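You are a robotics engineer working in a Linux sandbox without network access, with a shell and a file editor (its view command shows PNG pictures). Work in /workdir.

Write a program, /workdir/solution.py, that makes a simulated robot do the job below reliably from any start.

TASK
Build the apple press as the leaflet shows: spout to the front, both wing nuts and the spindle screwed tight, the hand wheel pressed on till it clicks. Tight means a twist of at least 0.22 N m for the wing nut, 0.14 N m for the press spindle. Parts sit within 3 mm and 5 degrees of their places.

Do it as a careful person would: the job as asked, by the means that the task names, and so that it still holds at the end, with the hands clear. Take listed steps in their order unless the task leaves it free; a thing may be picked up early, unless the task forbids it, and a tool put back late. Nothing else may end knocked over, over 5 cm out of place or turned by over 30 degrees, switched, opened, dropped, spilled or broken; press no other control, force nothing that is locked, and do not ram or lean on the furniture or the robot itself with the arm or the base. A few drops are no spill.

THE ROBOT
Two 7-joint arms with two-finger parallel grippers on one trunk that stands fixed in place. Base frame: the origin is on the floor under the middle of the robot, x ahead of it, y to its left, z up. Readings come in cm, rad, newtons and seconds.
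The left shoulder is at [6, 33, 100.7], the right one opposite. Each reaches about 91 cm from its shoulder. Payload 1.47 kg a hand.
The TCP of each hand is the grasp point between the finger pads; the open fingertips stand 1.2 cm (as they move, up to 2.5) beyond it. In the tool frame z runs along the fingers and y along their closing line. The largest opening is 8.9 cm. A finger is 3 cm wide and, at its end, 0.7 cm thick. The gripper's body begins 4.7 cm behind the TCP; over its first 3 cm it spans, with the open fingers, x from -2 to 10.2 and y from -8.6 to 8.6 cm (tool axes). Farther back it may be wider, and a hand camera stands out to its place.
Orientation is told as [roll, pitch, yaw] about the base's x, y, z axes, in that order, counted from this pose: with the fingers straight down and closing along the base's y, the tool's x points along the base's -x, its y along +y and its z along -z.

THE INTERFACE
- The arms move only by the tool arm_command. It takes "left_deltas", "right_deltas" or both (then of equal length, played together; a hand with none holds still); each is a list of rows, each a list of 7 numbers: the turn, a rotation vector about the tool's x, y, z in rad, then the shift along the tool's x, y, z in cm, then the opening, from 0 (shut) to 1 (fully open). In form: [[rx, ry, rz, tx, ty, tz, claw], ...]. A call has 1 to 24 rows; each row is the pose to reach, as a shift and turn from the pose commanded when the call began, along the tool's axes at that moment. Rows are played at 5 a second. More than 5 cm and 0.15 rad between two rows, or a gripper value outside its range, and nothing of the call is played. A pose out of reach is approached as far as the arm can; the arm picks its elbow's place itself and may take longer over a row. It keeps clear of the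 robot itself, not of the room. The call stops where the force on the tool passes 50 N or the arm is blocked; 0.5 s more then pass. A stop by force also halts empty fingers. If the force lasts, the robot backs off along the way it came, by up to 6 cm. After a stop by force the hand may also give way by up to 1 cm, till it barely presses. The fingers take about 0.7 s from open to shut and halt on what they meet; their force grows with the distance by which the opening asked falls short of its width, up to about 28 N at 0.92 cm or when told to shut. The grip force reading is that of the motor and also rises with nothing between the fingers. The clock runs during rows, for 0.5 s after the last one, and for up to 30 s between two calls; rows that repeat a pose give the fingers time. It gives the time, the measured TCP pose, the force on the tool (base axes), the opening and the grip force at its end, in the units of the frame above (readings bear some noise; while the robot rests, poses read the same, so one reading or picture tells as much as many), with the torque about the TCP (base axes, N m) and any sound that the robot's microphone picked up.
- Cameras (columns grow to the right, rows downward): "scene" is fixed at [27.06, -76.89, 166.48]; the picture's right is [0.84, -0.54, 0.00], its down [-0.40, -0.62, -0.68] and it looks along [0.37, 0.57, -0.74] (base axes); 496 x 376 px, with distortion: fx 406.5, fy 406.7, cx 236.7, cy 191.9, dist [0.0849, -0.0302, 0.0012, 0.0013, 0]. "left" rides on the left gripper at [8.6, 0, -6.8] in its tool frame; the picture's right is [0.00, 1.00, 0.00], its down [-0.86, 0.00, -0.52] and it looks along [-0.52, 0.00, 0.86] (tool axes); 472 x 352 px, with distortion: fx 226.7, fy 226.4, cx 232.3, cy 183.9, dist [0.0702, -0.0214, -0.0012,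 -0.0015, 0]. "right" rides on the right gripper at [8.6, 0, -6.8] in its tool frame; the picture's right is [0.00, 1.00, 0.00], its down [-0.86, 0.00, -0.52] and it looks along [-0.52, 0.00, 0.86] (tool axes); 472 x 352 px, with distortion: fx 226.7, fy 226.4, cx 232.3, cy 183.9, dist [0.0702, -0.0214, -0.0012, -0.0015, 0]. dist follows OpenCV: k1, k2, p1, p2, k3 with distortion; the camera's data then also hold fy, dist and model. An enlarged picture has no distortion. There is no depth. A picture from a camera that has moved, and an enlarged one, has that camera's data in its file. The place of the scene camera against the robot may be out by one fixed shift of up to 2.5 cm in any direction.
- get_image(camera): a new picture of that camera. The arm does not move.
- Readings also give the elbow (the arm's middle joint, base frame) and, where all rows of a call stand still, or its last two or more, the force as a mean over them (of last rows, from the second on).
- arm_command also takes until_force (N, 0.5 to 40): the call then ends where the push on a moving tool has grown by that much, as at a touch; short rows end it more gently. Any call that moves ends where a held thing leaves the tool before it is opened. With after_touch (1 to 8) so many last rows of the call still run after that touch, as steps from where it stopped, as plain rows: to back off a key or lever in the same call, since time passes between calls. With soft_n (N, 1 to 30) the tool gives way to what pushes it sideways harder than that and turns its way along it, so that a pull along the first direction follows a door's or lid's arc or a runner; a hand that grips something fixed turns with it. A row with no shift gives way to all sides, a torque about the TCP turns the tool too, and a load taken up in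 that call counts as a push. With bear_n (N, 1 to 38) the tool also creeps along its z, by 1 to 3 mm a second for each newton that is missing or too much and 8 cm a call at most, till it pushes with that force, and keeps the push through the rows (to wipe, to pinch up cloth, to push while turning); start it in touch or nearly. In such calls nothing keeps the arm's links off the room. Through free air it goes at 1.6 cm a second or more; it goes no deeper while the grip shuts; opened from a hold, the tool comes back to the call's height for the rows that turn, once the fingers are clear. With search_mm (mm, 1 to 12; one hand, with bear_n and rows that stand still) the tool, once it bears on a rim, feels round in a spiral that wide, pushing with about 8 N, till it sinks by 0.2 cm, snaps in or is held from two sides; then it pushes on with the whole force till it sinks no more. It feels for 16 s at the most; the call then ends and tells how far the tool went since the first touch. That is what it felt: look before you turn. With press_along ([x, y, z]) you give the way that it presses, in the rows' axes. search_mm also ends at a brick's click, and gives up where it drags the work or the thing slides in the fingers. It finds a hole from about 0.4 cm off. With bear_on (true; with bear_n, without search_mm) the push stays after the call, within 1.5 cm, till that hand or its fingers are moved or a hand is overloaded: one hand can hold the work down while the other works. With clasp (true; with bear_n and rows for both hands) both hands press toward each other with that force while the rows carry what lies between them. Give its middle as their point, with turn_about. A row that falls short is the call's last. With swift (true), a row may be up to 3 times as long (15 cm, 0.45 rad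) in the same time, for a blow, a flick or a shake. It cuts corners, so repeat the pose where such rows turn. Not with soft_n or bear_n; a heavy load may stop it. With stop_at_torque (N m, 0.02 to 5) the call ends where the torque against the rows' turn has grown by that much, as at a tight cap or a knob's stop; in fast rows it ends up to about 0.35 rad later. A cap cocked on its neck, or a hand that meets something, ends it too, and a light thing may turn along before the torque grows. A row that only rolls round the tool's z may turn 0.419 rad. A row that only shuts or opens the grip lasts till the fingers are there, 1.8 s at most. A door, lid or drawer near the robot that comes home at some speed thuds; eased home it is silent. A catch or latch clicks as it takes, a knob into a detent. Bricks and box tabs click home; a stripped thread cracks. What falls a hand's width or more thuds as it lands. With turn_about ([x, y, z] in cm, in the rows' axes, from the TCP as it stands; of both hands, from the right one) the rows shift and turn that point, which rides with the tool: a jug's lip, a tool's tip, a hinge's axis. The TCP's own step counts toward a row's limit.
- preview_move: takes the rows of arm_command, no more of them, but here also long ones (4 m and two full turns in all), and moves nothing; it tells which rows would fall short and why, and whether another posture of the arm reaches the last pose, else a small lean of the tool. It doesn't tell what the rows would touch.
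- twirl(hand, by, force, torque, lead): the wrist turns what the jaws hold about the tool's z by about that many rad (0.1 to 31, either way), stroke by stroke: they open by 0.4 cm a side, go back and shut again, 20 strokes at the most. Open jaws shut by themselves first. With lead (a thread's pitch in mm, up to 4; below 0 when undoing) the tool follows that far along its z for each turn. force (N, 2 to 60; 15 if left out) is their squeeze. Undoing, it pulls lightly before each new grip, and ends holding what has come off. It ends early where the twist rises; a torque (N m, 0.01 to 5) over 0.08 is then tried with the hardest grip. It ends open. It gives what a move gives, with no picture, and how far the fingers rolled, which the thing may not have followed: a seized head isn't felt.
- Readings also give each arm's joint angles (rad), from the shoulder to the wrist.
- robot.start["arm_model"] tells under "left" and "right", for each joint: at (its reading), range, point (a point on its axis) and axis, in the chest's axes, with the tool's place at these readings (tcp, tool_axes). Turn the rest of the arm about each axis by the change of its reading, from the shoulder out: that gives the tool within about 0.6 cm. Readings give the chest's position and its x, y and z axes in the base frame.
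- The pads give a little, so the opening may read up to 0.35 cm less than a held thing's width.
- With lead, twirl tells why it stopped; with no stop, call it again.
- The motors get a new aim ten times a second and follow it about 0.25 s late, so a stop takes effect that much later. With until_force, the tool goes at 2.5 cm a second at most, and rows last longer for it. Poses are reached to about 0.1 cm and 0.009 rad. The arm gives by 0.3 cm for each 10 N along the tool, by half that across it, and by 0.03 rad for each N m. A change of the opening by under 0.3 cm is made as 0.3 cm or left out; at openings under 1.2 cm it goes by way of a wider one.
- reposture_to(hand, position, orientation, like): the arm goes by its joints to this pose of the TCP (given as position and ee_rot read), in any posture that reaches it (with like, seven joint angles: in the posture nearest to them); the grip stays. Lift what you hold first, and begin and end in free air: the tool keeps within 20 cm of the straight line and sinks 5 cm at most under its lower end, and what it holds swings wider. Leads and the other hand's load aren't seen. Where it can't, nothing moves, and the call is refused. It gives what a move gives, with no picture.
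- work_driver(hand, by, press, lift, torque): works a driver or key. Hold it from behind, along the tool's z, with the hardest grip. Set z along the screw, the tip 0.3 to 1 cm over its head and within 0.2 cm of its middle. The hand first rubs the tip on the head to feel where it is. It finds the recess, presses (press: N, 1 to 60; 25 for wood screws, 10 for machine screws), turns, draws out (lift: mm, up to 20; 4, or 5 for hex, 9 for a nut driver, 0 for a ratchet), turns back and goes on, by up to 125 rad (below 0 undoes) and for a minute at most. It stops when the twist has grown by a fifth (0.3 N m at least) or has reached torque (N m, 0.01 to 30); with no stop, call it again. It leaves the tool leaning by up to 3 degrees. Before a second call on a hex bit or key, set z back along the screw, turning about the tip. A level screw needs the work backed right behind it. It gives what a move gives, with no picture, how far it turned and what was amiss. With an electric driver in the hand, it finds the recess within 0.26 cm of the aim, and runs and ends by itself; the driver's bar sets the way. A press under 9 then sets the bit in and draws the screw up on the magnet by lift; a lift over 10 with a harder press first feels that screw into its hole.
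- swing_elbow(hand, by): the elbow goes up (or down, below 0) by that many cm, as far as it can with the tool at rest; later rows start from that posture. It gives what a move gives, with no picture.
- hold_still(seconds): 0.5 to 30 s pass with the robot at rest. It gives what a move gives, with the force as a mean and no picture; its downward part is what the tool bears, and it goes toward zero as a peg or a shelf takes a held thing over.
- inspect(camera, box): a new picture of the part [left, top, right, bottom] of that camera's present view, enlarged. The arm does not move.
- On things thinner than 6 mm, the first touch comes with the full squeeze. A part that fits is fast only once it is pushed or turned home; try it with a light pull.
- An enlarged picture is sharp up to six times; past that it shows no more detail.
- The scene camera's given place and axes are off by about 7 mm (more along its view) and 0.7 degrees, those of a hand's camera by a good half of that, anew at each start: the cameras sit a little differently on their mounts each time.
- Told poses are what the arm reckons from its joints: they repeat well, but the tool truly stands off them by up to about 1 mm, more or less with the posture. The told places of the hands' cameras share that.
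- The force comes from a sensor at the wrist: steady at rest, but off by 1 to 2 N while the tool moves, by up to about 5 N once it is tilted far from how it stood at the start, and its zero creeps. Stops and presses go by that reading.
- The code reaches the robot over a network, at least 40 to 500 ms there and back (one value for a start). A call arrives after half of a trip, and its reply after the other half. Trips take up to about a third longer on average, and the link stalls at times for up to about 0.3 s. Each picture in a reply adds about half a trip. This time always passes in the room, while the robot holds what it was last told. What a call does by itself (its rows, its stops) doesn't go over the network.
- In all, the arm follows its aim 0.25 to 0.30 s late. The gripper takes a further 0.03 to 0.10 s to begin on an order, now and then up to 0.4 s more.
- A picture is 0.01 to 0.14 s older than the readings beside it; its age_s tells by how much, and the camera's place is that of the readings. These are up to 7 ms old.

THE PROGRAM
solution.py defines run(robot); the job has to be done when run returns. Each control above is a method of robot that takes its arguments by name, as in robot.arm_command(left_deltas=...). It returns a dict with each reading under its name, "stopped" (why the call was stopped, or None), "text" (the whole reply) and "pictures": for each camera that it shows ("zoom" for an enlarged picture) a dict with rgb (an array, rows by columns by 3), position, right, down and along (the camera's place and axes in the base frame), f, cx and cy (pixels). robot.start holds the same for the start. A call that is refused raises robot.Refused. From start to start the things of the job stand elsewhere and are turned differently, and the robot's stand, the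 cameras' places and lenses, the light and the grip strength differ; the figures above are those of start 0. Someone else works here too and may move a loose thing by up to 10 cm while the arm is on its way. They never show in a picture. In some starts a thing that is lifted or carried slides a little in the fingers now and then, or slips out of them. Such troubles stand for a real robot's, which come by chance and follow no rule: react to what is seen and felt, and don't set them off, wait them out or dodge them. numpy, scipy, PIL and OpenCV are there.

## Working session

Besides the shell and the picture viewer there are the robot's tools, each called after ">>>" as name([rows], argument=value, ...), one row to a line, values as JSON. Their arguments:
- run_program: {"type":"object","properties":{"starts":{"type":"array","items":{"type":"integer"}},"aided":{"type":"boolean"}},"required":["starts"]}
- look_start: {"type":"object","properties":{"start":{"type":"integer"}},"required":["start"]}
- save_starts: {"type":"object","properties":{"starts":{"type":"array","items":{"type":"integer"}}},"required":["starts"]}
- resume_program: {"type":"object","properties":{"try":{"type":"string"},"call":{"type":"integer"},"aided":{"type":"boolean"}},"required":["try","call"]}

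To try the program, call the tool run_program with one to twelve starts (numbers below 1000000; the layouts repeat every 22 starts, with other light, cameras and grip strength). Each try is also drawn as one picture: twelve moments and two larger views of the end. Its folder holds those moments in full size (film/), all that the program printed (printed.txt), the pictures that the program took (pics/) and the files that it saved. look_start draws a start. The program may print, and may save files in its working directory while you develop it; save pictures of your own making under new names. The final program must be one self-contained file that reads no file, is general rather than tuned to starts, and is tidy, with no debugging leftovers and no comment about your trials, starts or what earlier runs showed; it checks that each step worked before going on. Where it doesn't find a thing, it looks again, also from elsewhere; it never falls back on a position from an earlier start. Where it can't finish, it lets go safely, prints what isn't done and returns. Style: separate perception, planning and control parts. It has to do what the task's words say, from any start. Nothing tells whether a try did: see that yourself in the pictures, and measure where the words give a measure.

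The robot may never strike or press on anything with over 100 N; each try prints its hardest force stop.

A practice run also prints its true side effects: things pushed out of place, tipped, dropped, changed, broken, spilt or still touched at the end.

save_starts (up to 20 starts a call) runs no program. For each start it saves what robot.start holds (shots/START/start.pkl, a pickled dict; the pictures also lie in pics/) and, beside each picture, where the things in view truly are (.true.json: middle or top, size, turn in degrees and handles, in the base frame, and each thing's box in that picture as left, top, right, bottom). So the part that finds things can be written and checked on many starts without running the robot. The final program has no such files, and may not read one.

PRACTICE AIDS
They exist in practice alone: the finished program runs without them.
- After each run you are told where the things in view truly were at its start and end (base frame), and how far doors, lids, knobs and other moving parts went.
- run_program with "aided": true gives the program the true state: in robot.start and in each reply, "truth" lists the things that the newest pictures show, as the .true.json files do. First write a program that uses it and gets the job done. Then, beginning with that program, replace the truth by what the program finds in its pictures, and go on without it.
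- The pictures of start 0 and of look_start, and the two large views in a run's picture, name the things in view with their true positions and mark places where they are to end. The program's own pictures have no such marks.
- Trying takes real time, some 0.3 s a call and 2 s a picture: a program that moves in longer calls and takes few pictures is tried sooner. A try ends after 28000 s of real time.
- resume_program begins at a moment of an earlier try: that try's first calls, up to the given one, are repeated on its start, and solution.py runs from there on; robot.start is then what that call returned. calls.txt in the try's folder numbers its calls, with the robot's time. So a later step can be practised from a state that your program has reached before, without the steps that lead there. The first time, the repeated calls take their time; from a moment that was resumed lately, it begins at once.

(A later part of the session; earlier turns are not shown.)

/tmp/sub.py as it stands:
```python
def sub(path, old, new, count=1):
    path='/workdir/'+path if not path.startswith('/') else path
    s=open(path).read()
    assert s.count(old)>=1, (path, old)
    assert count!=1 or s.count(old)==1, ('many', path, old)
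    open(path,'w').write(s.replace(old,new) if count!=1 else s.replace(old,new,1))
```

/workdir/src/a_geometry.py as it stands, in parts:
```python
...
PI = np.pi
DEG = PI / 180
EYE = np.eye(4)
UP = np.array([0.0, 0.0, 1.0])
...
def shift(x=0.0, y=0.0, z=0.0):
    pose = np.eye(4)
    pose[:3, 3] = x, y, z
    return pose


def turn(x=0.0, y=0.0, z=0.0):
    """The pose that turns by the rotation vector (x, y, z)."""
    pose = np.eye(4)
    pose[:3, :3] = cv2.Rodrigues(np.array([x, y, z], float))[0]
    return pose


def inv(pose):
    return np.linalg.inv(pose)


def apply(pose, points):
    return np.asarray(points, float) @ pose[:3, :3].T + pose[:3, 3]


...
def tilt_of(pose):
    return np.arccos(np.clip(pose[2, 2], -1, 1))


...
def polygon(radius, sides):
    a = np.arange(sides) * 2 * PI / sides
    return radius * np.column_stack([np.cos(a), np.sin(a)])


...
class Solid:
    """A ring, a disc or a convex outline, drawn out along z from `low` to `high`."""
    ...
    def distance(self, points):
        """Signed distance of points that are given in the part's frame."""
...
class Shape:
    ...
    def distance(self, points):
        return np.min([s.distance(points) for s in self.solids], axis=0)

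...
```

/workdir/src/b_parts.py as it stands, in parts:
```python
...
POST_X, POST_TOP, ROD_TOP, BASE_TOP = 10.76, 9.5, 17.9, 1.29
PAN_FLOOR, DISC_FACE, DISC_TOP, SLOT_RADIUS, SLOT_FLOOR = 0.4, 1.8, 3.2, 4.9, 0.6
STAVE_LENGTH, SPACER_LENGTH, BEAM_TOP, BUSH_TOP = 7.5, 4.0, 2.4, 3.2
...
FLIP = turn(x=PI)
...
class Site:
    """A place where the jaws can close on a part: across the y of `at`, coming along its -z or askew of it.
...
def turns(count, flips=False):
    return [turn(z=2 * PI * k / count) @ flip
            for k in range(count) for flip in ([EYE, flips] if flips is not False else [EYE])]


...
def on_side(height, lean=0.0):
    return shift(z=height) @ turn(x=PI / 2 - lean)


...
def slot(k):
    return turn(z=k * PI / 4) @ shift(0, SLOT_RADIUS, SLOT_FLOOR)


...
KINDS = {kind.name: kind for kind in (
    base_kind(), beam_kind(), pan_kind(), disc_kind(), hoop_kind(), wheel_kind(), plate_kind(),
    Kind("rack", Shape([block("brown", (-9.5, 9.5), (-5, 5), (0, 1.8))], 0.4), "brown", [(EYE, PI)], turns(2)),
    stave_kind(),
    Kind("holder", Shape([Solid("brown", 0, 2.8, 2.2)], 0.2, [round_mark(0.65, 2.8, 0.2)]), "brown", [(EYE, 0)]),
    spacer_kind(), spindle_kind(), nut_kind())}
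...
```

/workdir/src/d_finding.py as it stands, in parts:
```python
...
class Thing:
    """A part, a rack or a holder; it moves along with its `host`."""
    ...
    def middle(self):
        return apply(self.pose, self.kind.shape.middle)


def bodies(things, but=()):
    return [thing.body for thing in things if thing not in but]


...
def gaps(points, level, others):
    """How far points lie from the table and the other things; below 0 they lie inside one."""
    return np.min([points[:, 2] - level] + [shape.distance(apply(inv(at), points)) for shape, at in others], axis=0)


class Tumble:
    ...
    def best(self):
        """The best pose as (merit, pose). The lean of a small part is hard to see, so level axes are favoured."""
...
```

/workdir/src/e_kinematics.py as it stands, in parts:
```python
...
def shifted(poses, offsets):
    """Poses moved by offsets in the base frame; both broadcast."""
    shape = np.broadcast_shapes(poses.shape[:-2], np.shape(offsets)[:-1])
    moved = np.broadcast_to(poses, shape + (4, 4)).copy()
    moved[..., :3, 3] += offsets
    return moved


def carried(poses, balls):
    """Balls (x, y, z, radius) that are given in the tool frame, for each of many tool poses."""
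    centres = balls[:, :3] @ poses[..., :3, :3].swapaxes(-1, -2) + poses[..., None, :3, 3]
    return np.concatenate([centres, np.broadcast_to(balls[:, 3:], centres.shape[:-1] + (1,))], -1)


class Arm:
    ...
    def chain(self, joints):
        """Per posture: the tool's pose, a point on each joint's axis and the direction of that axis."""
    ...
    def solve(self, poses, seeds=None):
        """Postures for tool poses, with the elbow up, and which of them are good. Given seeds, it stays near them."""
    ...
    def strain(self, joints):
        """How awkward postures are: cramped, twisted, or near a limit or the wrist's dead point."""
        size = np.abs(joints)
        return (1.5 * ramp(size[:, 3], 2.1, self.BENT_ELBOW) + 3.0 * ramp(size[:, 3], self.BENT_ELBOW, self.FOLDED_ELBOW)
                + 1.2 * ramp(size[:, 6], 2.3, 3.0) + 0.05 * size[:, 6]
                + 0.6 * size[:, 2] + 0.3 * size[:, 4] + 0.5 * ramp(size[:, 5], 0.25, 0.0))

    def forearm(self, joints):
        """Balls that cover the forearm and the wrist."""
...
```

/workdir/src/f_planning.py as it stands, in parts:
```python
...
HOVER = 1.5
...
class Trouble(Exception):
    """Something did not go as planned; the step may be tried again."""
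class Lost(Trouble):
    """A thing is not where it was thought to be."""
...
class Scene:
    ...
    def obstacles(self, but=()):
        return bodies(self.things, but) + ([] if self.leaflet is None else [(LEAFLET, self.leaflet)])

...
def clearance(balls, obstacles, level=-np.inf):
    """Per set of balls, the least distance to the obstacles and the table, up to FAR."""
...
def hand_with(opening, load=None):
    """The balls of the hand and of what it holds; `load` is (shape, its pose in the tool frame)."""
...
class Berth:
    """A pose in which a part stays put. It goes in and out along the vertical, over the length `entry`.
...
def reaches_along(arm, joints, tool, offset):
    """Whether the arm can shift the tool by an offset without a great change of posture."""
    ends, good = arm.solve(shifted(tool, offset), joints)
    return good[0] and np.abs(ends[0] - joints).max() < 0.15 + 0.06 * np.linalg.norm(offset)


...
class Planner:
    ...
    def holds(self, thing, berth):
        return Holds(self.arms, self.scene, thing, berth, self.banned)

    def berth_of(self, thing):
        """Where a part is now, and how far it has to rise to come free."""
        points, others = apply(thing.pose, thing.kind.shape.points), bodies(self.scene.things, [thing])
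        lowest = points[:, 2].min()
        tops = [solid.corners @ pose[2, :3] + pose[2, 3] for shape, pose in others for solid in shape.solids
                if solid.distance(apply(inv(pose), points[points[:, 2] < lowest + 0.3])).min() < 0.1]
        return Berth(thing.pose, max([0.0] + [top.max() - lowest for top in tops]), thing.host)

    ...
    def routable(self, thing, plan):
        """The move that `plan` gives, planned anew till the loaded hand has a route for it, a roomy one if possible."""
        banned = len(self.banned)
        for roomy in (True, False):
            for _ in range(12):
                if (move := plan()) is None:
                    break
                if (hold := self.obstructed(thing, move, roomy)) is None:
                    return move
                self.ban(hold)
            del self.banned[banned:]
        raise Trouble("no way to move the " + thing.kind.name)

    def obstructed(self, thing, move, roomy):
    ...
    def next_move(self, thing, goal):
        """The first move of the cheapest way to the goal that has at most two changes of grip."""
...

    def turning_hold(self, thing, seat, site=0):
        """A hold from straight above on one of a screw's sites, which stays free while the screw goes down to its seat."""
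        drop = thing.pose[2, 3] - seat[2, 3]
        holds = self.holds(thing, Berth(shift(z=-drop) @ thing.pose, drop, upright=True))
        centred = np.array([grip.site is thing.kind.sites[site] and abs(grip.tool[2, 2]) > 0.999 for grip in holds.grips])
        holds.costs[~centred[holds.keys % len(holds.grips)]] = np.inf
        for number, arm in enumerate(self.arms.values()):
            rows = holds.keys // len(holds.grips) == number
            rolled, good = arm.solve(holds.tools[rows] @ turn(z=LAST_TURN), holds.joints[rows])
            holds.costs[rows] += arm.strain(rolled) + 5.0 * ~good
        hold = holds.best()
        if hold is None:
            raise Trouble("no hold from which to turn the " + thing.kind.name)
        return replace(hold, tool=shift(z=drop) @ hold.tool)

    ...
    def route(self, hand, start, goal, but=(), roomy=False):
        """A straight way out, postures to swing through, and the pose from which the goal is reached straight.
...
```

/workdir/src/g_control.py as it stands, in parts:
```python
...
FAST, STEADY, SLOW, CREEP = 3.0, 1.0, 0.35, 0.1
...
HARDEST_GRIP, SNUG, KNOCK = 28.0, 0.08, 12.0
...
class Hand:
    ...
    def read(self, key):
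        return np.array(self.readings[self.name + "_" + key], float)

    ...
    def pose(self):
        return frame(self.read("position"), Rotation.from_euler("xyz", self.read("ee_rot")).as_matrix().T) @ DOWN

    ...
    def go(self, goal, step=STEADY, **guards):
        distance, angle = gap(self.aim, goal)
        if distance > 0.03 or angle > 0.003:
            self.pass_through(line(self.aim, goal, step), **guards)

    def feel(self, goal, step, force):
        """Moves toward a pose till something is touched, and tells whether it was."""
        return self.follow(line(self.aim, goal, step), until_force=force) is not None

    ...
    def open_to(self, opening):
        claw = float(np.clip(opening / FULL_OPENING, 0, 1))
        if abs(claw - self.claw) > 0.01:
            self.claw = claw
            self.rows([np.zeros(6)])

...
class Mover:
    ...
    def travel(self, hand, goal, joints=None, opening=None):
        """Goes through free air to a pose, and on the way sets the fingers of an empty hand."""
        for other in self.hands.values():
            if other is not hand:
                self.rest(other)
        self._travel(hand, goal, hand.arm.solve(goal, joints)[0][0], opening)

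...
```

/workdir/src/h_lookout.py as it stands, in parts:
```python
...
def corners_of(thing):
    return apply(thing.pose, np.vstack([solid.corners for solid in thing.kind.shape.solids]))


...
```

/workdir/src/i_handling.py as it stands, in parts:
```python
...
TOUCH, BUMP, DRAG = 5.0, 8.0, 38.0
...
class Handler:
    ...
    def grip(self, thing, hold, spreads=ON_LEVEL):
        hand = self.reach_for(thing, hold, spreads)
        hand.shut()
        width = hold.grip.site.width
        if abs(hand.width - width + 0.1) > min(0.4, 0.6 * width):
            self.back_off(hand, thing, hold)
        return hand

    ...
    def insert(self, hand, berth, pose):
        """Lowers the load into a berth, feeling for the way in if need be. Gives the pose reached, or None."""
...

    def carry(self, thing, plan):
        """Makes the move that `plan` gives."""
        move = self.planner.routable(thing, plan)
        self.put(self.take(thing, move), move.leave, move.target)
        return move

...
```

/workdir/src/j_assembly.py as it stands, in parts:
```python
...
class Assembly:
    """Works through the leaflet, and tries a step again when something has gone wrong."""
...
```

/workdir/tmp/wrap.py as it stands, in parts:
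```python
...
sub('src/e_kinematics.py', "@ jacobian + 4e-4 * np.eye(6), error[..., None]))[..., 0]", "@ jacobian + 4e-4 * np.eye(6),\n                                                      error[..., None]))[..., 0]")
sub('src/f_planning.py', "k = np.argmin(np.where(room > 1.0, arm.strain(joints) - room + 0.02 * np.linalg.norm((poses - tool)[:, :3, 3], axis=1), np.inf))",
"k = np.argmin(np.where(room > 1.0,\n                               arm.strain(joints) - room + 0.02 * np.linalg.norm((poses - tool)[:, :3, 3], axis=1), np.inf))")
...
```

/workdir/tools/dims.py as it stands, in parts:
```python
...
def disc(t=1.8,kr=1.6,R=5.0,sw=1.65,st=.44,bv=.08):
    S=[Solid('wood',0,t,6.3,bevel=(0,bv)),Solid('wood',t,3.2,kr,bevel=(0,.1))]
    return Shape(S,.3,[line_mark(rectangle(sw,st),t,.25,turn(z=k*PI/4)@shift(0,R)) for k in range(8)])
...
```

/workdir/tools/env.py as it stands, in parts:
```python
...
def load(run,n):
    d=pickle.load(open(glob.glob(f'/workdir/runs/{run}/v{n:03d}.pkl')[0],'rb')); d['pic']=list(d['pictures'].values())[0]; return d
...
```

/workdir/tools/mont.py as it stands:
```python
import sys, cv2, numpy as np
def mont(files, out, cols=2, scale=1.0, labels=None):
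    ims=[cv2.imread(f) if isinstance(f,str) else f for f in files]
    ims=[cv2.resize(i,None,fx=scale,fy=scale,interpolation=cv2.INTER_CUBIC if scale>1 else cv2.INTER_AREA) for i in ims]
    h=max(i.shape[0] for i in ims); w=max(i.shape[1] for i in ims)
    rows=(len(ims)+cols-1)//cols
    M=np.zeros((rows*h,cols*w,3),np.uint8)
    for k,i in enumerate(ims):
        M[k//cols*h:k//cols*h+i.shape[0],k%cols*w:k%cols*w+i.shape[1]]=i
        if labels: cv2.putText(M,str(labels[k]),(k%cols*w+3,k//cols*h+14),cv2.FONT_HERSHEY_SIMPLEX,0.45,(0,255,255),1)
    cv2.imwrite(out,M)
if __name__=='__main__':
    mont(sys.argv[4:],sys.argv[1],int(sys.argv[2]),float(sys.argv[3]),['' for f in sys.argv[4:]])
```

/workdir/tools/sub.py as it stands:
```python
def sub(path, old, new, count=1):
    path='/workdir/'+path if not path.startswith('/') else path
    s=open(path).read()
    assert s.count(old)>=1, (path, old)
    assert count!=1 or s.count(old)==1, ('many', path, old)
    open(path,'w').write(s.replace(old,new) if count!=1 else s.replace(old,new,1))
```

```bash
cd /workdir && cat runs/061_start18/printed.txt | head -40; ls runs/061_start18 runs/061_start18/film; ls tmp | head -80; cat src/d_finding.py | sed -n 1,400p
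```

```text
juice pan: the pan slipped
stave 3: the stave sits askew
stave 4: the stave slipped
stave 8: no way to move the stave
stave 8: no way to move the stave
stave 8: no way to move the stave
stave 8: no way to move the stave
stave 8: no way to move the stave
stave 8: no way to move the stave
stave 8: no way to move the stave
stave 8: no way to move the stave
stave 8: no way to move the stave
stave 8: no way to move the stave
Not done: stave 8, basket hoop, pressing plate, first spacer, second spacer, cross beam, first wing nut, second wing nut, spindle, hand wheel
runs/061_start18:
calls.txt
film
film.png
pics
printed.txt
solution.py

runs/061_start18/film:
00_0s.png
01_36s.png
02_76s.png
03_117s.png
04_180s.png
05_297s.png
06_372s.png
07_527s.png
08_727s.png
09_905s.png
10_1094s.png
11_1240s.png
a.png
beam.py
c14.py
c16.py
d14.py
e14.py
e16.py
ed.py
f14.py
f16.py
g14.py
g16.py
h14.pkl
h16.pkl
h49.jpg
h49.py
hd.py
lf.py
lf2.py
loop.py
m.png
m16.png
m18.png
moved1.txt
moved_fail_1_124.pkl
moved_fail_1_1543.pkl
moved_fail_1_1811.pkl
moved_fail_1_1945.pkl
moved_fail_1_2152.pkl
moved_fail_1_2161.pkl
moved_fail_1_2259.pkl
moved_fail_1_2363.pkl
moved_fail_1_2513.pkl
moved_fail_1_2562.pkl
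moved_fail_1_2723.pkl
moved_fail_1_2941.pkl
moved_fail_1_2976.pkl
moved_fail_1_311.pkl
moved_fail_1_563.pkl
moved_fail_1_61.pkl
moved_fail_1_70.pkl
moved_fail_1_769.pkl
moved_fail_1_814.pkl
moved_fail_1_817.pkl
moved_fail_1_904.pkl
moved_fail_1_908.pkl
moved_fail_1_964.pkl
n.py
n44.jpg
n44.py
o0.txt
o1.txt
o16.pkl
p.py
p46.py
pl.py
pl19.txt
pl21.txt
pp.py
rc.py
rp1.txt
rp2.txt
s1.py
s16.py
s2.py
sp.py
sp2.py
sp3.py
sp4.py
sp5.py
spviews.pkl
t0.txt
t1.txt
trun.py
tset.py
w14.pkl
wrap.py
x.png


# ======================================================================================
# Perception: finding the table and the things on it
# ======================================================================================

LEAST_MERIT, FAINT_MERIT = 0.48, 0.38


@dataclass(eq=False)
class Thing:
    """A part, a rack or a holder; it moves along with its `host`."""
    kind: Kind
    pose: np.ndarray
    placed: bool = False
    host: "Thing" = None

    @property
    def body(self):
        return self.kind.shape, self.pose

    @property
    def middle(self):
        return apply(self.pose, self.kind.shape.middle)


def bodies(things, but=()):
    return [thing.body for thing in things if thing not in but]


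def nearest_twin(kind, pose, other):
    """Of the poses that look the same as a pose, the one that is turned the least against another."""
    return min((pose @ twin for twin in kind.twins), key=lambda twin: gap(twin, other)[1])


def white_balance(pictures):
    """Gains that turn the commonest near-grey colour of the pictures, the table's, into TABLE_GREY."""
    pixels = np.vstack([cv2.blur(np.asarray(p["rgb"], np.float32), (4, 4))[::4, ::4].reshape(-1, 3) for p in pictures])
    logs = np.log(pixels[pixels.min(1) > 50])
    hue, centre = logs - logs.mean(1, keepdims=True), np.zeros(3)
    for window in (0.25, 0.15, 0.08, 0.05, 0.05):
        near = np.linalg.norm(hue - centre, axis=1) < window
        centre = np.median(hue[near], axis=0)
    return TABLE_GREY / np.exp(centre + np.median(logs[near].mean(1)))


def table_outline(views, middle, halves):
    """The convex outline of the grey table top, as far as the views show it within a level rectangle."""
    points = apply(middle, lattice(0.5, *halves, 0)).reshape(1 + 4 * halves[0], -1, 3)
    grey = np.max([sample(v.tint("table"), v.project(points)) * v.covers(points) for v in views], axis=0)
    mask = cv2.morphologyEx((grey > 0.7).astype(np.uint8), cv2.MORPH_OPEN, np.ones((5, 5), np.uint8))
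    _, labels, stats, _ = cv2.connectedComponentsWithStats(mask, connectivity=4)
    top = points[labels == 1 + np.argmax(stats[1:, cv2.CC_STAT_AREA]), :2].astype(np.float32)
    return cv2.approxPolyDP(cv2.convexHull(top), 0.5, True)[:, 0].astype(float)


def table_heading(views, level):
    """The turn about the robot that brings x square to the table's near edge: the longest that faces the robot."""
    table = Solid("table", 0, 1, outline=table_outline(views, shift(40, 0, level), (80, 120)))
    lengths = np.linalg.norm(np.roll(table.outline, -1, axis=0) - table.outline, axis=1)
    x, y = -table.normals[np.argmax(lengths * ramp(table.offsets, 0, 2 * table.offsets.min()))]
    return turn(z=np.arctan2(y, x))


class Evidence:
    """What one view says for or against a kind of part, leaving aside the things that are known."""

    def __init__(self, view, kind, others):
        self.view, self.kind, self.others = view, kind, others
        self.known = view.grown(view.silhouettes(list(others) + view.riders), 0.4)
        self.tint = view.tint(kind.colour)
        self.fresh, self._bounds = self.tint * (1 - self.known), {}

    def bounds(self, step):
        if step not in self._bounds:
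            self._bounds[step] = self.view.grown(self.fresh, step / 2), self.view.grown(self.fresh, -step / 2)
        return self._bounds[step]

    def scores(self, pose, offsets, step):
        """For shifts of a pose that are `step` apart, how well the colour and the edges agree."""
        view, (most, least) = self.view, self.bounds(step)
        faces, around = view.faces(self.kind, pose, limit=48), view.surround(self.kind.shape, pose, 0.35)
        if min(len(faces), len(around)) < 3:
            return np.zeros(len(offsets))
        colour = (sample(most, view.project(faces + offsets[:, None])).mean(1)
                  - sample(least, view.project(around + offsets[:, None])).mean(1))
        scores, near = 0.5 * colour, colour >= 0.6 * colour.max()
        if colour.max() > 0.15:
            scores[near] += sweep(view, self.kind.shape, pose, offsets[near], step).mean(1)
        return scores

    def guesses(self, stance, period, cells, step):
        """Likely poses of a part that rests in a stance at one of the cells, as (score, pose)."""
        view, shape, found = self.view, self.kind.shape, []
        middle = apply(stance, shape.middle)
        stance = shift(-middle[0], -middle[1]) @ stance
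        footprint = apply(stance, shape.points)[:, :2]
        radius = np.linalg.norm(footprint, axis=1).max()
        coloured = np.unique(np.floor(footprint[shape.colours == self.kind.colour] / 0.8), axis=0)
        cells = cells[view.covers(cells + UP * middle[2], 10)]
        window = 1 + 2 * int(radius / view.scale)
        share = sample(cv2.blur(self.bounds(step)[0], (window, window)), view.project(cells + UP * middle[2]))
        cells = cells[share > max(len(coloured) * 0.2 / (2 * radius) ** 2, 0.35 * share.max(initial=0))]
        tiles = np.floor(cells[:, :2] / max(12.0, 2 * radius)) @ (1, 1000)
        for tile in np.unique(tiles):
            spots = cells[tiles == tile]
            centre, best = spots.mean(0), []
            for yaw in np.linspace(0, period, 1 + int(period * radius / (1.5 * step)), endpoint=False):
                pose = shift(*centre) @ turn(z=yaw) @ stance
                scores = self.scores(pose, spots - centre, step)
                best += [(scores[k], shift(*spots[k] - centre) @ pose) for k in np.argsort(-scores)[:40:2]]
            found += distinct(best, shape, 0.4 * radius, 6)
        return found

    def sharpen(self, pose, period, step):
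        """The best pose on a finer grid round a guess."""
        middle, offsets = apply(pose, self.kind.shape.middle), lattice(step / 3, step, step, 0)
        yaws = np.arange(-3, 4) * 0.4 * step / self.kind.shape.extent if period else [0]
        poses = [about(middle, turn(z=yaw)) @ pose for yaw in yaws]
        scores = np.array([self.scores(p, offsets, step / 3) for p in poses])
        k, j = np.unravel_index(np.argmax(scores), scores.shape)
        return shift(*offsets[j]) @ poses[k]

    def colour(self, pose):
        """How much of the part's colour lies inside its outline, less how much lies just outside."""
        view = self.view
        faces, around = view.faces(self.kind, pose, self.others), view.surround(self.kind.shape, pose, 0.4)
        inside = sample(view.grown(self.tint, 0.1), view.project(faces)).sum() / max(len(faces), 5)
        return inside - sample(self.fresh, view.project(around)).sum() / max(len(around), 5)


def merit(views, kind, found, others=()):
    """From 0 to 1, how well a fitted part agrees with the pictures in outline and colour."""
    colour = max((Evidence(view, kind, others).colour(found.pose) for view in views), default=0.0)
    return np.sqrt(found.support * max(colour, 0.0))


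def sure_merit(kind):
    """The merit that a close look has to give; a plain piece of wood is the most easily mistaken."""
    return 0.65 if kind.name == "stave" else LEAST_MERIT


def distinct(scored, shape, distance, most=12):
    """The best of (score, pose, ...) entries, without those that lie where a better one does."""
    kept = []
    for entry in sorted(scored, key=lambda e: -e[0]):
        middle = apply(entry[1], shape.middle)
        if all(np.linalg.norm(middle - apply(k[1], shape.middle)) > distance for k in kept):
            kept.append(entry)
        if len(kept) == most:
            break
    return kept


def settle(views, kind, pose, reach, others):
    """Fits a part where it rests, trying all its turns about its own axis."""
    found = fit(views, kind.shape, pose, ON_LEVEL, reach, others)
    if kind.spins:
        scores = [sum((sweep(view, kind.shape, found.pose @ spin, np.zeros((1, 3)), 0.4, others, 2000) - 0.1).sum()
                      for view in views[:2]) for spin in kind.spins]
        found = fit(views, kind.shape, found.pose @ kind.spins[np.argmax(scores)], ON_LEVEL, min(reach, 0.25), others)
    return found


def showing(views, point):
    """The views that show a point, the sharpest first."""
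    return sorted((v for v in views if v.covers(point, 12)), key=lambda v: v.pixel_size(point))


def overlaps(shape, pose, others, depth=0.45):
    """Whether a part would cut into one of the others, or lie just where one of its kind does."""
    points, middle = apply(pose, thinned(shape.points, 150)), apply(pose, shape.middle)
    for other, at in others:
        apart = np.linalg.norm(apply(at, other.middle) - middle)
        if apart < other.extent + shape.extent and (other is shape and apart < 1.0
                                                    or other.distance(apply(inv(at), points)).min() < -depth):
            return True
    return False


def search(views, kind, area, level, others, count=1, least=LEAST_MERIT):
    """Up to `count` parts of a kind that rest on the table within an area, as (merit, pose), the best first."""
    shape, step = kind.shape, float(np.clip(kind.shape.extent / 15, 0.16, 0.9))
    (x0, y0), (x1, y1) = area.outline.min(0) - 2, area.outline.max(0) + 2
    cells = np.stack(np.meshgrid(np.arange(x0, x1, step), np.arange(y0, y1, step), level), -1).reshape(-1, 3)
    cells = cells[area.distance(cells) < 2]
    sources, found, kept = [Evidence(view, kind, others) for view in views], [], []
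    for stance, period in kind.stances:
        scored = [(*guess, source) for source in sources for guess in source.guesses(stance, period, cells, step)]
        scored = [g for g in distinct(scored, shape, 0.3 * shape.extent) if not overlaps(shape, g[1], others, 1.0)]
        for score, pose, source in scored[:3 * count + 1]:
            if score > max(0.25, 0.6 * scored[0][0]):
                seen = showing(views, apply(pose, shape.middle))[:3]
                fitted = settle(seen, kind, source.sharpen(pose, period, step), step / 2.5, others)
                found.append((merit(seen, kind, fitted, others), fitted.pose))
        kept = []
        for value, pose in distinct(found, shape, 0.5 * shape.extent):
            if value > least and not overlaps(shape, pose, others + [(shape, p) for _, p in kept]):
                kept.append((value, pose))
        if kind.colour != "steel" and sum(value > 0.7 for value, _ in kept) >= count:
            break
    return kept[:count]


def gaps(points, level, others):
    """How far points lie from the table and the other things; below 0 they lie inside one."""
    return np.min([points[:, 2] - level] + [shape.distance(apply(inv(at), points)) for shape, at in others], axis=0)


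class Tumble:
    """Searches views from several sides for a part that has come to rest anyhow near a point: on others, or leaning."""

    STEP, HEIGHT, BROOD, PARENTS = 0.5, 20.0, 1500, 100

    def __init__(self, views, kind, point, radius, table, level, others):
        self.views, self.kind, self.level, self.others = views, kind, level, others
        self.random, reach = np.random.default_rng(), radius + kind.shape.extent
        centre = np.array([*point[:2], level + self.HEIGHT / 2 - 1])
        cells = centre + lattice(self.STEP, reach, reach, self.HEIGHT / 2)
        near = [(shape, at) for shape, at in others
                if np.linalg.norm(apply(at, shape.middle) - point) < 1.5 * reach + shape.extent]
        room, side = gaps(cells, level, near), 1 + 2 * int(reach / self.STEP)
        self.corner, self.room = cells[0], room.reshape(side, side, -1)
        ground = lattice(1.0, reach + 8, reach + 8, 0) + (*point[:2], level)
        self.signs, self._maps = [self.signs_in(view, ground[table.distance(ground) < 0]) for view in views], {}
        cells = cells[(np.abs(cells - point)[:, :2].max(1) < radius) & (room > 0) & (room < kind.shape.extent)]
        strengths = [np.dstack([np.maximum(votes, 0), np.linalg.norm(flow, axis=2)]) for votes, flow in self.signs]
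        shares = sum(sample(view.blurred(image, 0.3 * kind.shape.extent), view.project(cells)) * view.covers(cells)[:, None]
                     for view, image in zip(views, strengths))
        self.by_colour, self.by_edges = cells[np.argsort(-shares.T)]

    def signs_in(self, view, ground):
        """What speaks for an unknown part of the kind over the ground, per pixel.

        Gives votes from -1 to 1 for the colour, and the flow of the sharp edges that belong to nothing known.
        """
        labels = [(LABEL, at) for shape, at in self.others if shape is KINDS["base"].shape]
        blind, outlines = view.grown(view.silhouettes(view.riders + labels), 0.25), np.zeros(view.size[::-1], np.uint8)
        inside = cv2.fillConvexPoly(np.zeros_like(blind), cv2.convexHull(view.project(ground).astype(np.int32)), 1)
        for k, body in enumerate(self.others):
            for pixel in view.project(view.contour(*body, self.others[:k] + self.others[k + 1:])[0]).round():
                cv2.circle(outlines, pixel.astype(int).tolist(), int(0.2 / view.scale + 1), 1, -1)
        explained = view.grown(view.silhouettes(self.others, self.kind.colour), 0.25)
        tint, doubt, flow = view.tint(self.kind.colour), 1 - 0.5 * view.silhouettes(self.others), view.flow(1.5)
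        votes = inside * (1 - blind) * (1 - explained) * (tint - (1 - tint) * doubt)
        strange = inside * (1 - blind) * (1 - outlines) * view.grown(tint, 0.15) * (flow ** 2).sum(2)
        return np.float32(votes), np.float32(flow * strange[..., None])

    def maps(self, blur):
        """Per view, the signs spread over a length."""
        if blur not in self._maps:
            self._maps[blur] = [(view.blurred(view.grown(votes, blur), blur),
                                 np.clip(view.blurred(flow, 1.5 * blur) * max(1.0, 0.75 * blur / view.scale), -1, 1))
                                for view, (votes, flow) in zip(self.views, self.signs)]
        return self._maps[blur]

    def fitness(self, axes, middles, skin, edges, blur):
        """Per pose, the votes that the skin covers and the flow that the edges follow, less how far it floats or sinks in."""
        points, corners = ((rows[:, :3] - self.kind.shape.middle) @ axes + middles[:, None] for rows in (skin, edges))
        room = ndimage.map_coordinates(self.room, np.moveaxis(points - self.corner, 2, 0) / self.STEP,
                                       order=1, mode="nearest")
        scores, tangents = -0.15 * np.abs(room.min(1)), edges[:, 3:6] @ axes
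        for view, (votes, flow) in zip(self.views, self.maps(blur)):
            sight = (axes @ unit(view.eye - middles)[..., None])[..., 0]
            scores += (np.maximum(sight @ skin[:, 3:].T, 0) * sample(votes, view.project(points))).mean(1)
            a, b = sight @ edges[:, 6:9].T > 0, sight @ edges[:, 9:12].T > 0
            pixels, normals = view.across(corners, tangents)
            scores += ((sample(flow, pixels) * doubled(normals)).sum(2) * ((a ^ b) | (a & (edges[:, 12] > 0)))).mean(1)
        return scores

    def breed(self, seeds, stance):
        """The fittest pose that can be bred from poses with their middles at the seeds, in a stance or anyhow."""
        shape, random = self.kind.shape, self.random
        skin = random.permutation(shape.skin[shape.colours == self.kind.colour])[:90]
        if stance is None:
            attitudes = Rotation.from_quat(random.normal(size=(self.BROOD, 4)))
        else:
            yaws = random.uniform(-PI, PI, (self.BROOD, 1))
            attitudes = Rotation.from_rotvec(yaws * UP) * Rotation.from_matrix(stance[:3, :3])
        middles = random.choice(seeds, self.BROOD)
        for scatter in np.geomspace(0.4, 0.03, 10):
            axes = attitudes.as_matrix().swapaxes(1, 2)
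            scores = self.fitness(axes, middles, skin, random.permutation(shape.edges)[:70], 0.3 * scatter * shape.extent)
            parents = np.repeat(np.argsort(-scores)[:self.PARENTS], self.BROOD // self.PARENTS)
            best = frame(middles[parents[0]], axes[parents[0]]) @ shift(*-shape.middle)
            attitudes = Rotation.from_rotvec(random.normal(0, scatter, (self.BROOD, 3))) * attitudes[parents]
            middles = middles[parents] + random.normal(0, 0.5 * scatter * shape.extent, (self.BROOD, 3))
        return best

    def rated(self, pose, spreads, reach):
        """A pose fitted anew, as (merit, pose); one in which the part rests on nothing has no merit."""
        fitted = fit(self.views, self.kind.shape, pose, spreads, reach, self.others)
        points = apply(fitted.pose, self.kind.shape.points)
        sound = (abs(gaps(points, self.level, self.others).min()) < 0.45
                 and sum(v.covers(points).all() for v in self.views) > 1)
        return merit(self.views, self.kind, fitted, self.others) if sound else 0.0, fitted.pose

    def best(self):
        """The best pose as (merit, pose). The lean of a small part is hard to see, so level axes are favoured."""
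        shape, found, stances = self.kind.shape, [], itertools.cycle(stance for stance, _ in self.kind.stances)
        starts = [(self.by_colour[:count], None) for count in (30, 100, 100, 300, 300, 1000, 3000)]
        starts += [(self.by_edges[:count], None) for count in (100, 300, 1000, 3000)]
        starts += zip([self.by_colour[:count] for count in (300, 1000, 1000, 3000, 10000, 30000)], stances)
        starts += zip([self.by_edges[:count] for count in (300, 300, 300, 3000, 3000, 3000)], stances)
        for start in starts:
            pose = fit(self.views, shape, self.breed(*start), ANY_WAY, 0.4, self.others).pose
            pose = settle(self.views, self.kind, pose, 0.15, self.others).pose
            found.append((*self.rated(pose, ANY_WAY, 0.12), 0))
            for level_axes in (1, 2):
                up = pose[:3, np.argsort(np.abs(pose[2, :3]))[level_axes:]]
                lean = np.cross(unit(up @ up[2]), UP)
                found.append((*self.rated(about(apply(pose, shape.middle), turn(*lean)) @ pose, NEAR_UPRIGHT, 0.4),
                              level_axes))
        return max(found, key=lambda entry: entry[0] + min(0.06, 0.25 / shape.extent) * entry[2])[:2]


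def sockets(kind, things):
    """Where racks and holders keep parts of this kind, or a dropped one may have slid in, as (host, pose)."""
    if kind.name == "stave":
        return ([(thing, pose) for thing in things if thing.kind.name == "rack" for pose in rack_slots(thing.pose)]
                + [(thing, thing.pose @ slot(k)) for thing in things if thing.kind.name == "disc" and thing.placed
                   for k in range(8)])
    if kind.name == "spindle":
        return [(thing, thing.pose @ shift(z=HOLDER_FLOOR)) for thing in things if thing.kind.name == "holder"]
    return []


def search_sockets(views, kind, things, least):
    """The parts of a kind that stand in sockets, the surest first. In a rack they may lean, and hide one another."""
    others, fellows, found = bodies(things), bodies(t for t in things if t.kind is kind), []
    leans = [EYE] + [about((0, 0, 0.7), turn(x=side * 12.5 * DEG)) for side in (-1, 1) if kind.name == "stave"]
    free = [(host, pose) for host, pose in sockets(kind, things)
            if not all(overlaps(kind.shape, pose @ lean, fellows, 0.2) for lean in leans)]
    for host, pose in free:
        seen = showing(views, apply(pose, kind.shape.middle))[:3]
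        around, best = others + [(kind.shape, p) for h, p in free if p is not pose and not h.placed], (0.0, None)
        for lean in leans[:1] if host.placed else leans:
            fitted = settle(seen, kind, pose @ lean, 0.3, around)
            value = merit(seen, kind, fitted, around) - (0 if lean is EYE else 0.08)
            if gap(fitted.pose, pose)[0] < 0.8 and value > best[0]:
                best = value, Thing(kind, fitted.pose, host=host)
        found.append(best)
    return [thing for value, thing in sorted(found, key=lambda entry: -entry[0]) if value > least]


def find_parts(views, kind, area, level, things, count, least=LEAST_MERIT):
    """Up to `count` parts of a kind that are not among the known things, in their sockets or on the table."""
    found = search_sockets(views, kind, things, max(least, LEAST_MERIT))[:count]
    if len(found) < count:
        lying = search(views, kind, area, level, bodies(things + found), count - len(found), least)
        found += [Thing(kind, pose) for _, pose in lying]
    return found


def patch(point, radius):
    """The part of the table round a point."""
    return Solid("table", 0, 200, outline=polygon(radius, 8) + point[:2])


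def track(views, shape, pose, spreads, reach, others):
    """Fits a part that may be off by `reach`: first by trying shifts and turns, then by its edges.

    A part that stands on a thread may have turned by any angle.
    """
    step, twists = max(0.08, reach / 8), lattice(0.25, float(spreads[5, 5] > 0.1))
    offsets, most = lattice(step, reach, reach, 0), reach / max(shape.extent, 4)
    if spreads is ON_AXIS:
        offsets, twists, most = lattice(step, step, step, reach / 2), lattice(0.05, 1), PI / 2
    poses = [about(apply(pose, shape.middle), turn(z=twist * most)) @ pose for twist in twists[:, 0]]
    scores = np.array([sum(sweep(view, shape, p, offsets, step, others).mean(1) for view in views) for p in poses])
    scores -= 0.05 * len(views) * np.hypot(twists, np.linalg.norm(offsets, axis=1) / reach)
    k, j = np.unravel_index(np.argmax(scores), scores.shape)
    return max((fit(views, shape, start, spreads, 0.2, others) for start in (pose, shift(*offsets[j]) @ poses[k])),
               key=lambda found: found.support)


def fit_held(view, shape, pose, tool, others):
    """Fits a part that lies between the pads, where it can only slide along them and swing about their closing line.

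    Of a part that is seen edge-on, so few edges tell of that, that only a slide straight down is reckoned with.
    """
    def telling(at):
        return support([view], shape, at, others, tool[:3, 1])

    centre = apply(inv(pose), tool[:3, 3] + tool[:3, 2])
    firm = fit([view], shape, pose, freedom((0.1, 0.03, 0.015), (0.006, 0.01, 0.03), tool), 0.2, others, centre)
    share, count = telling(firm.pose)
    if count < 35:
        sunk = max(shifted(firm.pose, -np.arange(0.15, 1.9, 0.05)[:, None] * UP), key=telling)
        return Fit(sunk, *support([view], shape, sunk, others)) if telling(sunk)[0] > max(0.5, share + 0.3) else firm
    offsets = lattice(0.12, 1.0, 0, 1.5) @ tool[:3, :3].T
    swung = [about(apply(pose, centre), turn(*angle * tool[:3, 1])) @ pose for angle in np.arange(-8, 9) * 2.5 * DEG]
    scores = np.array([sweep(view, shape, p, offsets, 0.12, others, 100).mean(1) for p in swung])
    k, j = np.unravel_index(np.argmax(scores), scores.shape)
    free = freedom((0.5, 0.04, 0.5), (0.01, 0.1, 0.05), tool)
    slid = max((fit([view], shape, start, free, 0.2, others, centre) for start in (firm.pose, shift(*offsets[j]) @ swung[k])),
               key=lambda found: found.support)
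    return slid if slid.support > firm.support + 0.08 else firm
```

```bash
cd /workdir && cat > tmp/s18.py <<'E'
exec(open('tools/env.py').read())
class R: pass
r=R(); r.start=pickle.load(open('shots/18/start.pkl','rb')); A=Assembly(r); sc=A.scene; pl=A.planner
sc.table=Solid('table',0,200,outline=np.array([(49,-75),(109,-75),(109,55),(49,55)],float))
B=shift(66.7,-15.9,74)@turn(z=-77*DEG)
base=Thing(KINDS['base'],B,True); pan=Thing(KINDS['pan'],B@shift(z=BASE_TOP),True,base); disc=Thing(KINDS['disc'],pan.pose@shift(z=PAN_FLOOR),True,pan)
sc.things+=[base,pan,disc]+[Thing(KINDS['stave'],disc.pose@slot(k),True,disc) for k in (2,6,1,3,5,7,0)]
K=KINDS['stave']
def lying(x,y,yaw,z=75.29):
    p=turn(z=yaw)@on_side(0.4); m=apply(p,K.shape.middle); return shift(x-m[0],y-m[1],z)@p
goal=Berth(disc.pose@slot(4),DISC_FACE-SLOT_FLOOR,disc)
E
cat > tmp/s18b.py <<'E'
exec(open('tmp/s18.py').read())
if len(sys.argv)>1: K.sites.append(Site(shift(z=STAVE_LENGTH/2)@turn(x=PI/2),STAVE_LENGTH,(1.0,0.5),6.0,offsets=(0,)))
for yaw in (159,69,-21+45):
    t=Thing(K,lying(59.2,-8.6,yaw*DEG)); sc.things.append(t)
    P=apply(t.pose,K.shape.points); print(yaw,'gap',gaps(P[P[:,2]>75.6],70,bodies(sc.things,[t,base])).min(), apply(inv(B),corners_of(t))[:,:2].min(0),apply(inv(B),corners_of(t))[:,:2].max(0))
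    t0=time.time(); h=pl.holds(t,pl.berth_of(t)).best(); print(h and (h.hand,h.grip.site.width,180-tilt_of(h.tool)/DEG),time.time()-t0)
    sc.things.remove(t)
E
python3 tmp/s18b.py; python3 tmp/s18b.py 1; ls runs/061_start18/pics | tail -5
```

```text
460_zoom.png
461_zoom.json
461_zoom.png
466_zoom.json
466_zoom.pngTraceback (most recent call last):
  File "/workdir/tmp/s18b.py", line 1, in <module>
    exec(open('tmp/s18.py').read())
    ~~~~^^^^^^^^^^^^^^^^^^^^^^^^^^^
  File "<string>", line 3, in <module>
FileNotFoundError: [Errno 2] No such file or directory: 'shots/18/start.pkl'
Traceback (most recent call last):
  File "/workdir/tmp/s18b.py", line 1, in <module>
    exec(open('tmp/s18.py').read())
    ~~~~^^^^^^^^^^^^^^^^^^^^^^^^^^^
  File "<string>", line 3, in <module>
FileNotFoundError: [Errno 2] No such file or directory: 'shots/18/start.pkl'
```

View /workdir/runs/061_start18/film.png

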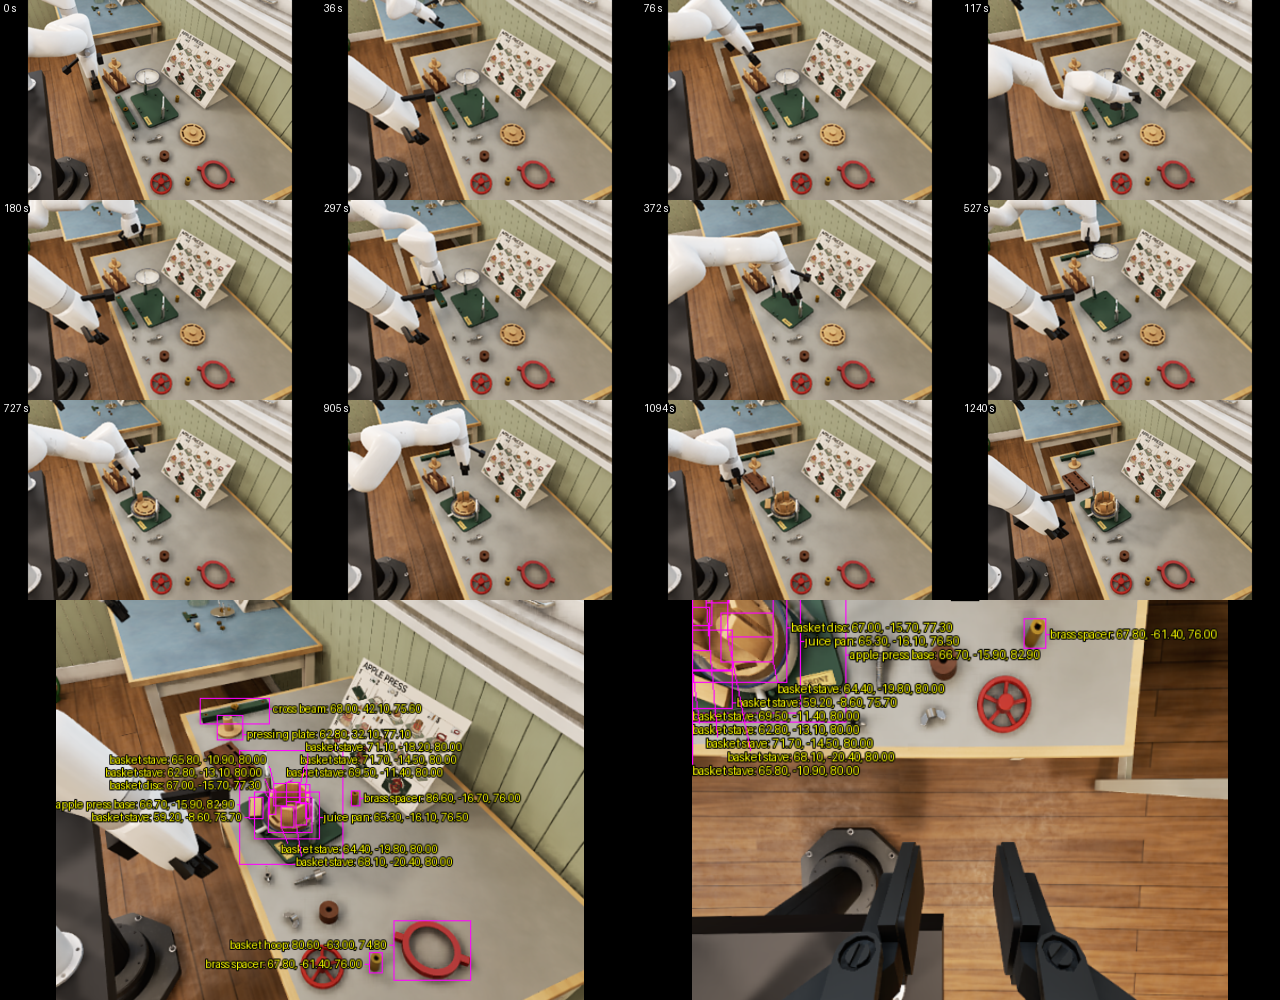

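```bash
cd /workdir && ls shots; sed -i 's#shots/18#shots/0#' tmp/s18.py; python3 tmp/s18b.py; python3 tmp/s18b.py 1; python3 -c "
import pickle;d=pickle.load(open('shots/0/start.pkl','rb'));print(d['chest position'])"; head -c 600 runs/061_start18/calls.txt
```

```text
0
1
10
11
19
2
20
21
3
4
5
6
7
8
9
159 gap 0.026815263470950867 [-12.804  -9.089] [-4.796 -2.242]
None 1.4403610229492188
69 gap -0.14303208699531655 [-12.223  -9.669] [-5.377 -1.662]
('left', 3.2, np.float64(0.0)) 2.517253875732422
24 gap -0.12843237824661013 [-12.786  -7.952] [-4.814 -3.379]
('left', 3.2, np.float64(7.500000000000028)) 2.503434658050537
159 gap 0.026815263470950867 [-12.804  -9.089] [-4.796 -2.242]
None 1.6125819683074951
69 gap -0.14303208699531655 [-12.223  -9.669] [-5.377 -1.662]
('left', 3.2, np.float64(0.0)) 2.5692169666290283
24 gap -0.12843237824661013 [-12.786  -7.952] [-4.814 -3.379]
('left', 3.2, np.float64(7.500000000000028)) 2.780369997024536
[-0.0, -0.01, 100.7]
1 3.2 s reposture_to
2 4.7 s hold_still
3 8.0 s reposture_to
4 9.4 s hold_still
5 14.2 s arm_command
6 16.0 s arm_command
7 17.4 s hold_still
8 17.8 s inspect
9 19.7 s arm_command
10 21.1 s hold_still
11 21.6 s inspect
12 23.7 s arm_command
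13 25.1 s hold_still
14 25.5 s inspect
15 30.4 s arm_command
16 36.0 s arm_command
17 38.1 s arm_command
18 39.5 s hold_still
19 39.9 s inspect
20 41.9 s arm_command
21 43.3 s hold_still
22 43.6 s inspect
23 45.6 s arm_command
24 47.1 s hold_still
25 47.5 s inspect
26 52.0 s arm_command
27 52.3 s inspect
28 52.9 s inspect
29 53.4 s inspect
30 57.5 s arm_com
```

```bash
cd /workdir && python3 - <<'E'
import sys; sys.path.insert(0,'tools')
from sub import sub
sub('src/f_planning.py','''        """The move that `plan` gives, planned anew till the loaded hand has a route for it, a roomy one if possible."""''',
'''        """The move that `plan` gives, planned anew till the loaded hand has a route, a roomy one if possible; or None."""''')
sub('src/f_planning.py','''            del self.banned[banned:]
        raise Trouble("no way to move the " + thing.kind.name)
''','''            del self.banned[banned:]
        return None
''')
sub('src/f_planning.py','''    def turning_hold(self, thing, seat, site=0):''','''    def slides(self, thing):
        """The free shifts that bring a part to where it can be gripped, if it can't be where it lies; the best first."""
        if thing.host or self.holds(thing, self.berth_of(thing)).best():
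            return []
        points, others, found = apply(thing.pose, thing.kind.shape.points), self.scene.obstacles([thing]), []
        upper = np.pad(points[points[:, 2] > thing.middle[2]], ((0, 0), (0, 1)))
        for offset in np.pad(np.vstack([polygon(2.0, 12), polygon(4.0, 12)]), ((0, 0), (0, 1))):
            room = clearance(carried(shifted(EYE, np.linspace(0 * offset, offset, 8)), upper), others)
            if room.min() > min(room[0], 0) - 0.05 and self.scene.table.distance(thing.middle[None] + offset)[0] < -2:
                holds = self.holds(thing, Berth(shift(*offset) @ thing.pose))
                if holds.best():
                    found.append((holds.costs.min() + 0.5 * np.linalg.norm(offset), offset))
        return [offset for _, offset in sorted(found, key=lambda entry: entry[0])]

    def fingertip_slide(self, thing):
        """How to slide a cramped part into the open with the shut fingertips on its top, as (hand, tool, joints, shift)."""
        points, balls = apply(thing.pose, thing.kind.shape.points), hand_with(0)
        top = points[points[:, 2] > points[:, 2].max() - 0.2]
        spot = top[np.argmin(np.linalg.norm(top - top.mean(0), axis=1))]
        leans = [(0, 0), *polygon(15 * DEG, 8), *polygon(30 * DEG, 8)]
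        tools = np.array([turn(*lean) @ spin @ FLIP for lean in leans for spin in turns(12)])
        tips = np.array([tip[tip[:, 2] < tip[:, 2].min() + 0.2, :3].mean(0) for tip in carried(tools, balls)])
        tools, others, options = shifted(tools, spot - tips), self.scene.obstacles([thing]), []
        for offset in self.slides(thing):
            way = np.vstack([np.linspace(end, 0 * end, 4) for end in (3 * HOVER * UP, offset)])
            room = clearance(carried(shifted(tools[:, None], way), balls), others).min(1)
            for hand, arm in self.arms.items():
                joints, good = arm.solve(tools)
                good &= (room > 0.3) & (clearance(arm.forearm(joints), others, self.scene.level) > 1.0)
                costs = arm.strain(joints) + 8 * (1 + tools[:, 2, 2]) - 2 * np.minimum(room, 1.0)
                options += [(costs[k], hand, tools[k], joints[k]) for k in np.flatnonzero(good)
                            if reaches_along(arm, joints[k], tools[k], offset + HOVER * UP)]
            if options:
                return *min(options, key=lambda option: option[0])[1:], offset
        raise Trouble("no way to move the " + thing.kind.name)

    def turning_hold(self, thing, seat, site=0):''')
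sub('src/i_handling.py','''    def carry(self, thing, plan):
        """Makes the move that `plan` gives."""
        move = self.planner.routable(thing, plan)
''','''    def slide_out(self, thing):
        """Slides a part that can't be gripped into the open, under the shut fingertips."""
        name, tool, joints, offset = self.planner.fingertip_slide(thing)
        hand = self.hands[name]
        self.mover.travel(hand, shift(z=HOVER) @ tool, joints, 0)
        hand.open_to(0)
        if hand.feel(shift(z=-0.7) @ tool, CREEP, TOUCH):
            hand.feel(shift(*offset) @ hand.aim, SLOW / 2, KNOCK)
            thing.pose = shift(*offset) @ thing.pose
        hand.go(shift(z=2 * HOVER) @ hand.aim, SLOW)

    def carry(self, thing, plan):
        """Makes the move that `plan` gives."""
        move = self.planner.routable(thing, plan)
        if move is None:
            self.slide_out(thing)
            raise Lost(thing, "lay too close to other things to be gripped")
''')
E
grep -n "def polygon" -A5 src/a_geometry.py; grep -n "def turn" -A6 src/a_geometry.py
cat > tmp/s18c.py <<'E'
exec(open('tmp/s18.py').read())
for x,y,yaw in ((59.2,-8.6,159),(59.2,-8.6,161),(74.2,-23.2,159)):
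    t=Thing(K,lying(x,y,yaw*DEG)); sc.things.append(t)
    t0=time.time(); print('move',pl.routable(t,lambda: pl.next_move(t,goal)),time.time()-t0)
    try:
        h,tool,j,off=pl.fingertip_slide(t); print(h,tool[:3,3],180-tilt_of(tool)/DEG,j,off,time.time()-t0)
        hand=A.mover.hands[h]; rj=hand.arm.solve(hand.rest)[0][0]; g=shift(z=HOVER)@tool
        print('route',len(pl.route(h,(hand.rest,rj,hand_with(8.8)),(g,hand.arm.solve(g,j)[0][0],hand_with(0)))[1]))
        t.pose=shift(*off)@t.pose; chain(pl,t,goal)
    except Trouble as e: print(e)
    sc.things.remove(t)
E
timeout 300 python3 tmp/s18c.py
```

```text
104:def polygon(radius, sides):
105-    a = np.arange(sides) * 2 * PI / sides
106-    return radius * np.column_stack([np.cos(a), np.sin(a)])
107-
108-
109-def edge_rows(points, tangent, normal_a, normal_b, crease):
42:def turn(x=0.0, y=0.0, z=0.0):
43-    """The pose that turns by the rotation vector (x, y, z)."""
44-    pose = np.eye(4)
45-    pose[:3, :3] = cv2.Rodrigues(np.array([x, y, z], float))[0]
46-    return pose
47-
48-
move None 3.2763755321502686
right [59.271 -8.416 78.514] 0.0 [ 0.432  0.615  0.001  1.731 -0.001  0.796  0.433] [-2.  0.  0.] 48.69647932052612
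route 2
  c18.4 right w3.2 t38>52 [ 61.9 -17.   76.3] tilt 0 True 16.3s
move None 3.3292996883392334
right [59.136 -8.787 78.514] 0.0 [ 0.427  0.606  0.001  1.745 -0.001  0.79   0.428] [-2.  0.  0.] 49.82213544845581
route 2
  c5.6 right w3.2 t0>0 [54.8  2.1 74.4] tilt 90 False 15.8s
  c12.7 left w3.2 t30>60 [ 61.9 -17.   76.3] tilt 0 True 5.2s
move None 1.291487693786621
right [ 74.861 -23.109  78.62 ] 15.0 [ 0.249  1.112 -0.057  0.853 -0.216  1.244  0.822] [-0. -4.  0.] 21.713592767715454
route 2
  c16.2 right w3.2 t30>60 [ 61.9 -17.   76.3] tilt 0 True 14.5s
```

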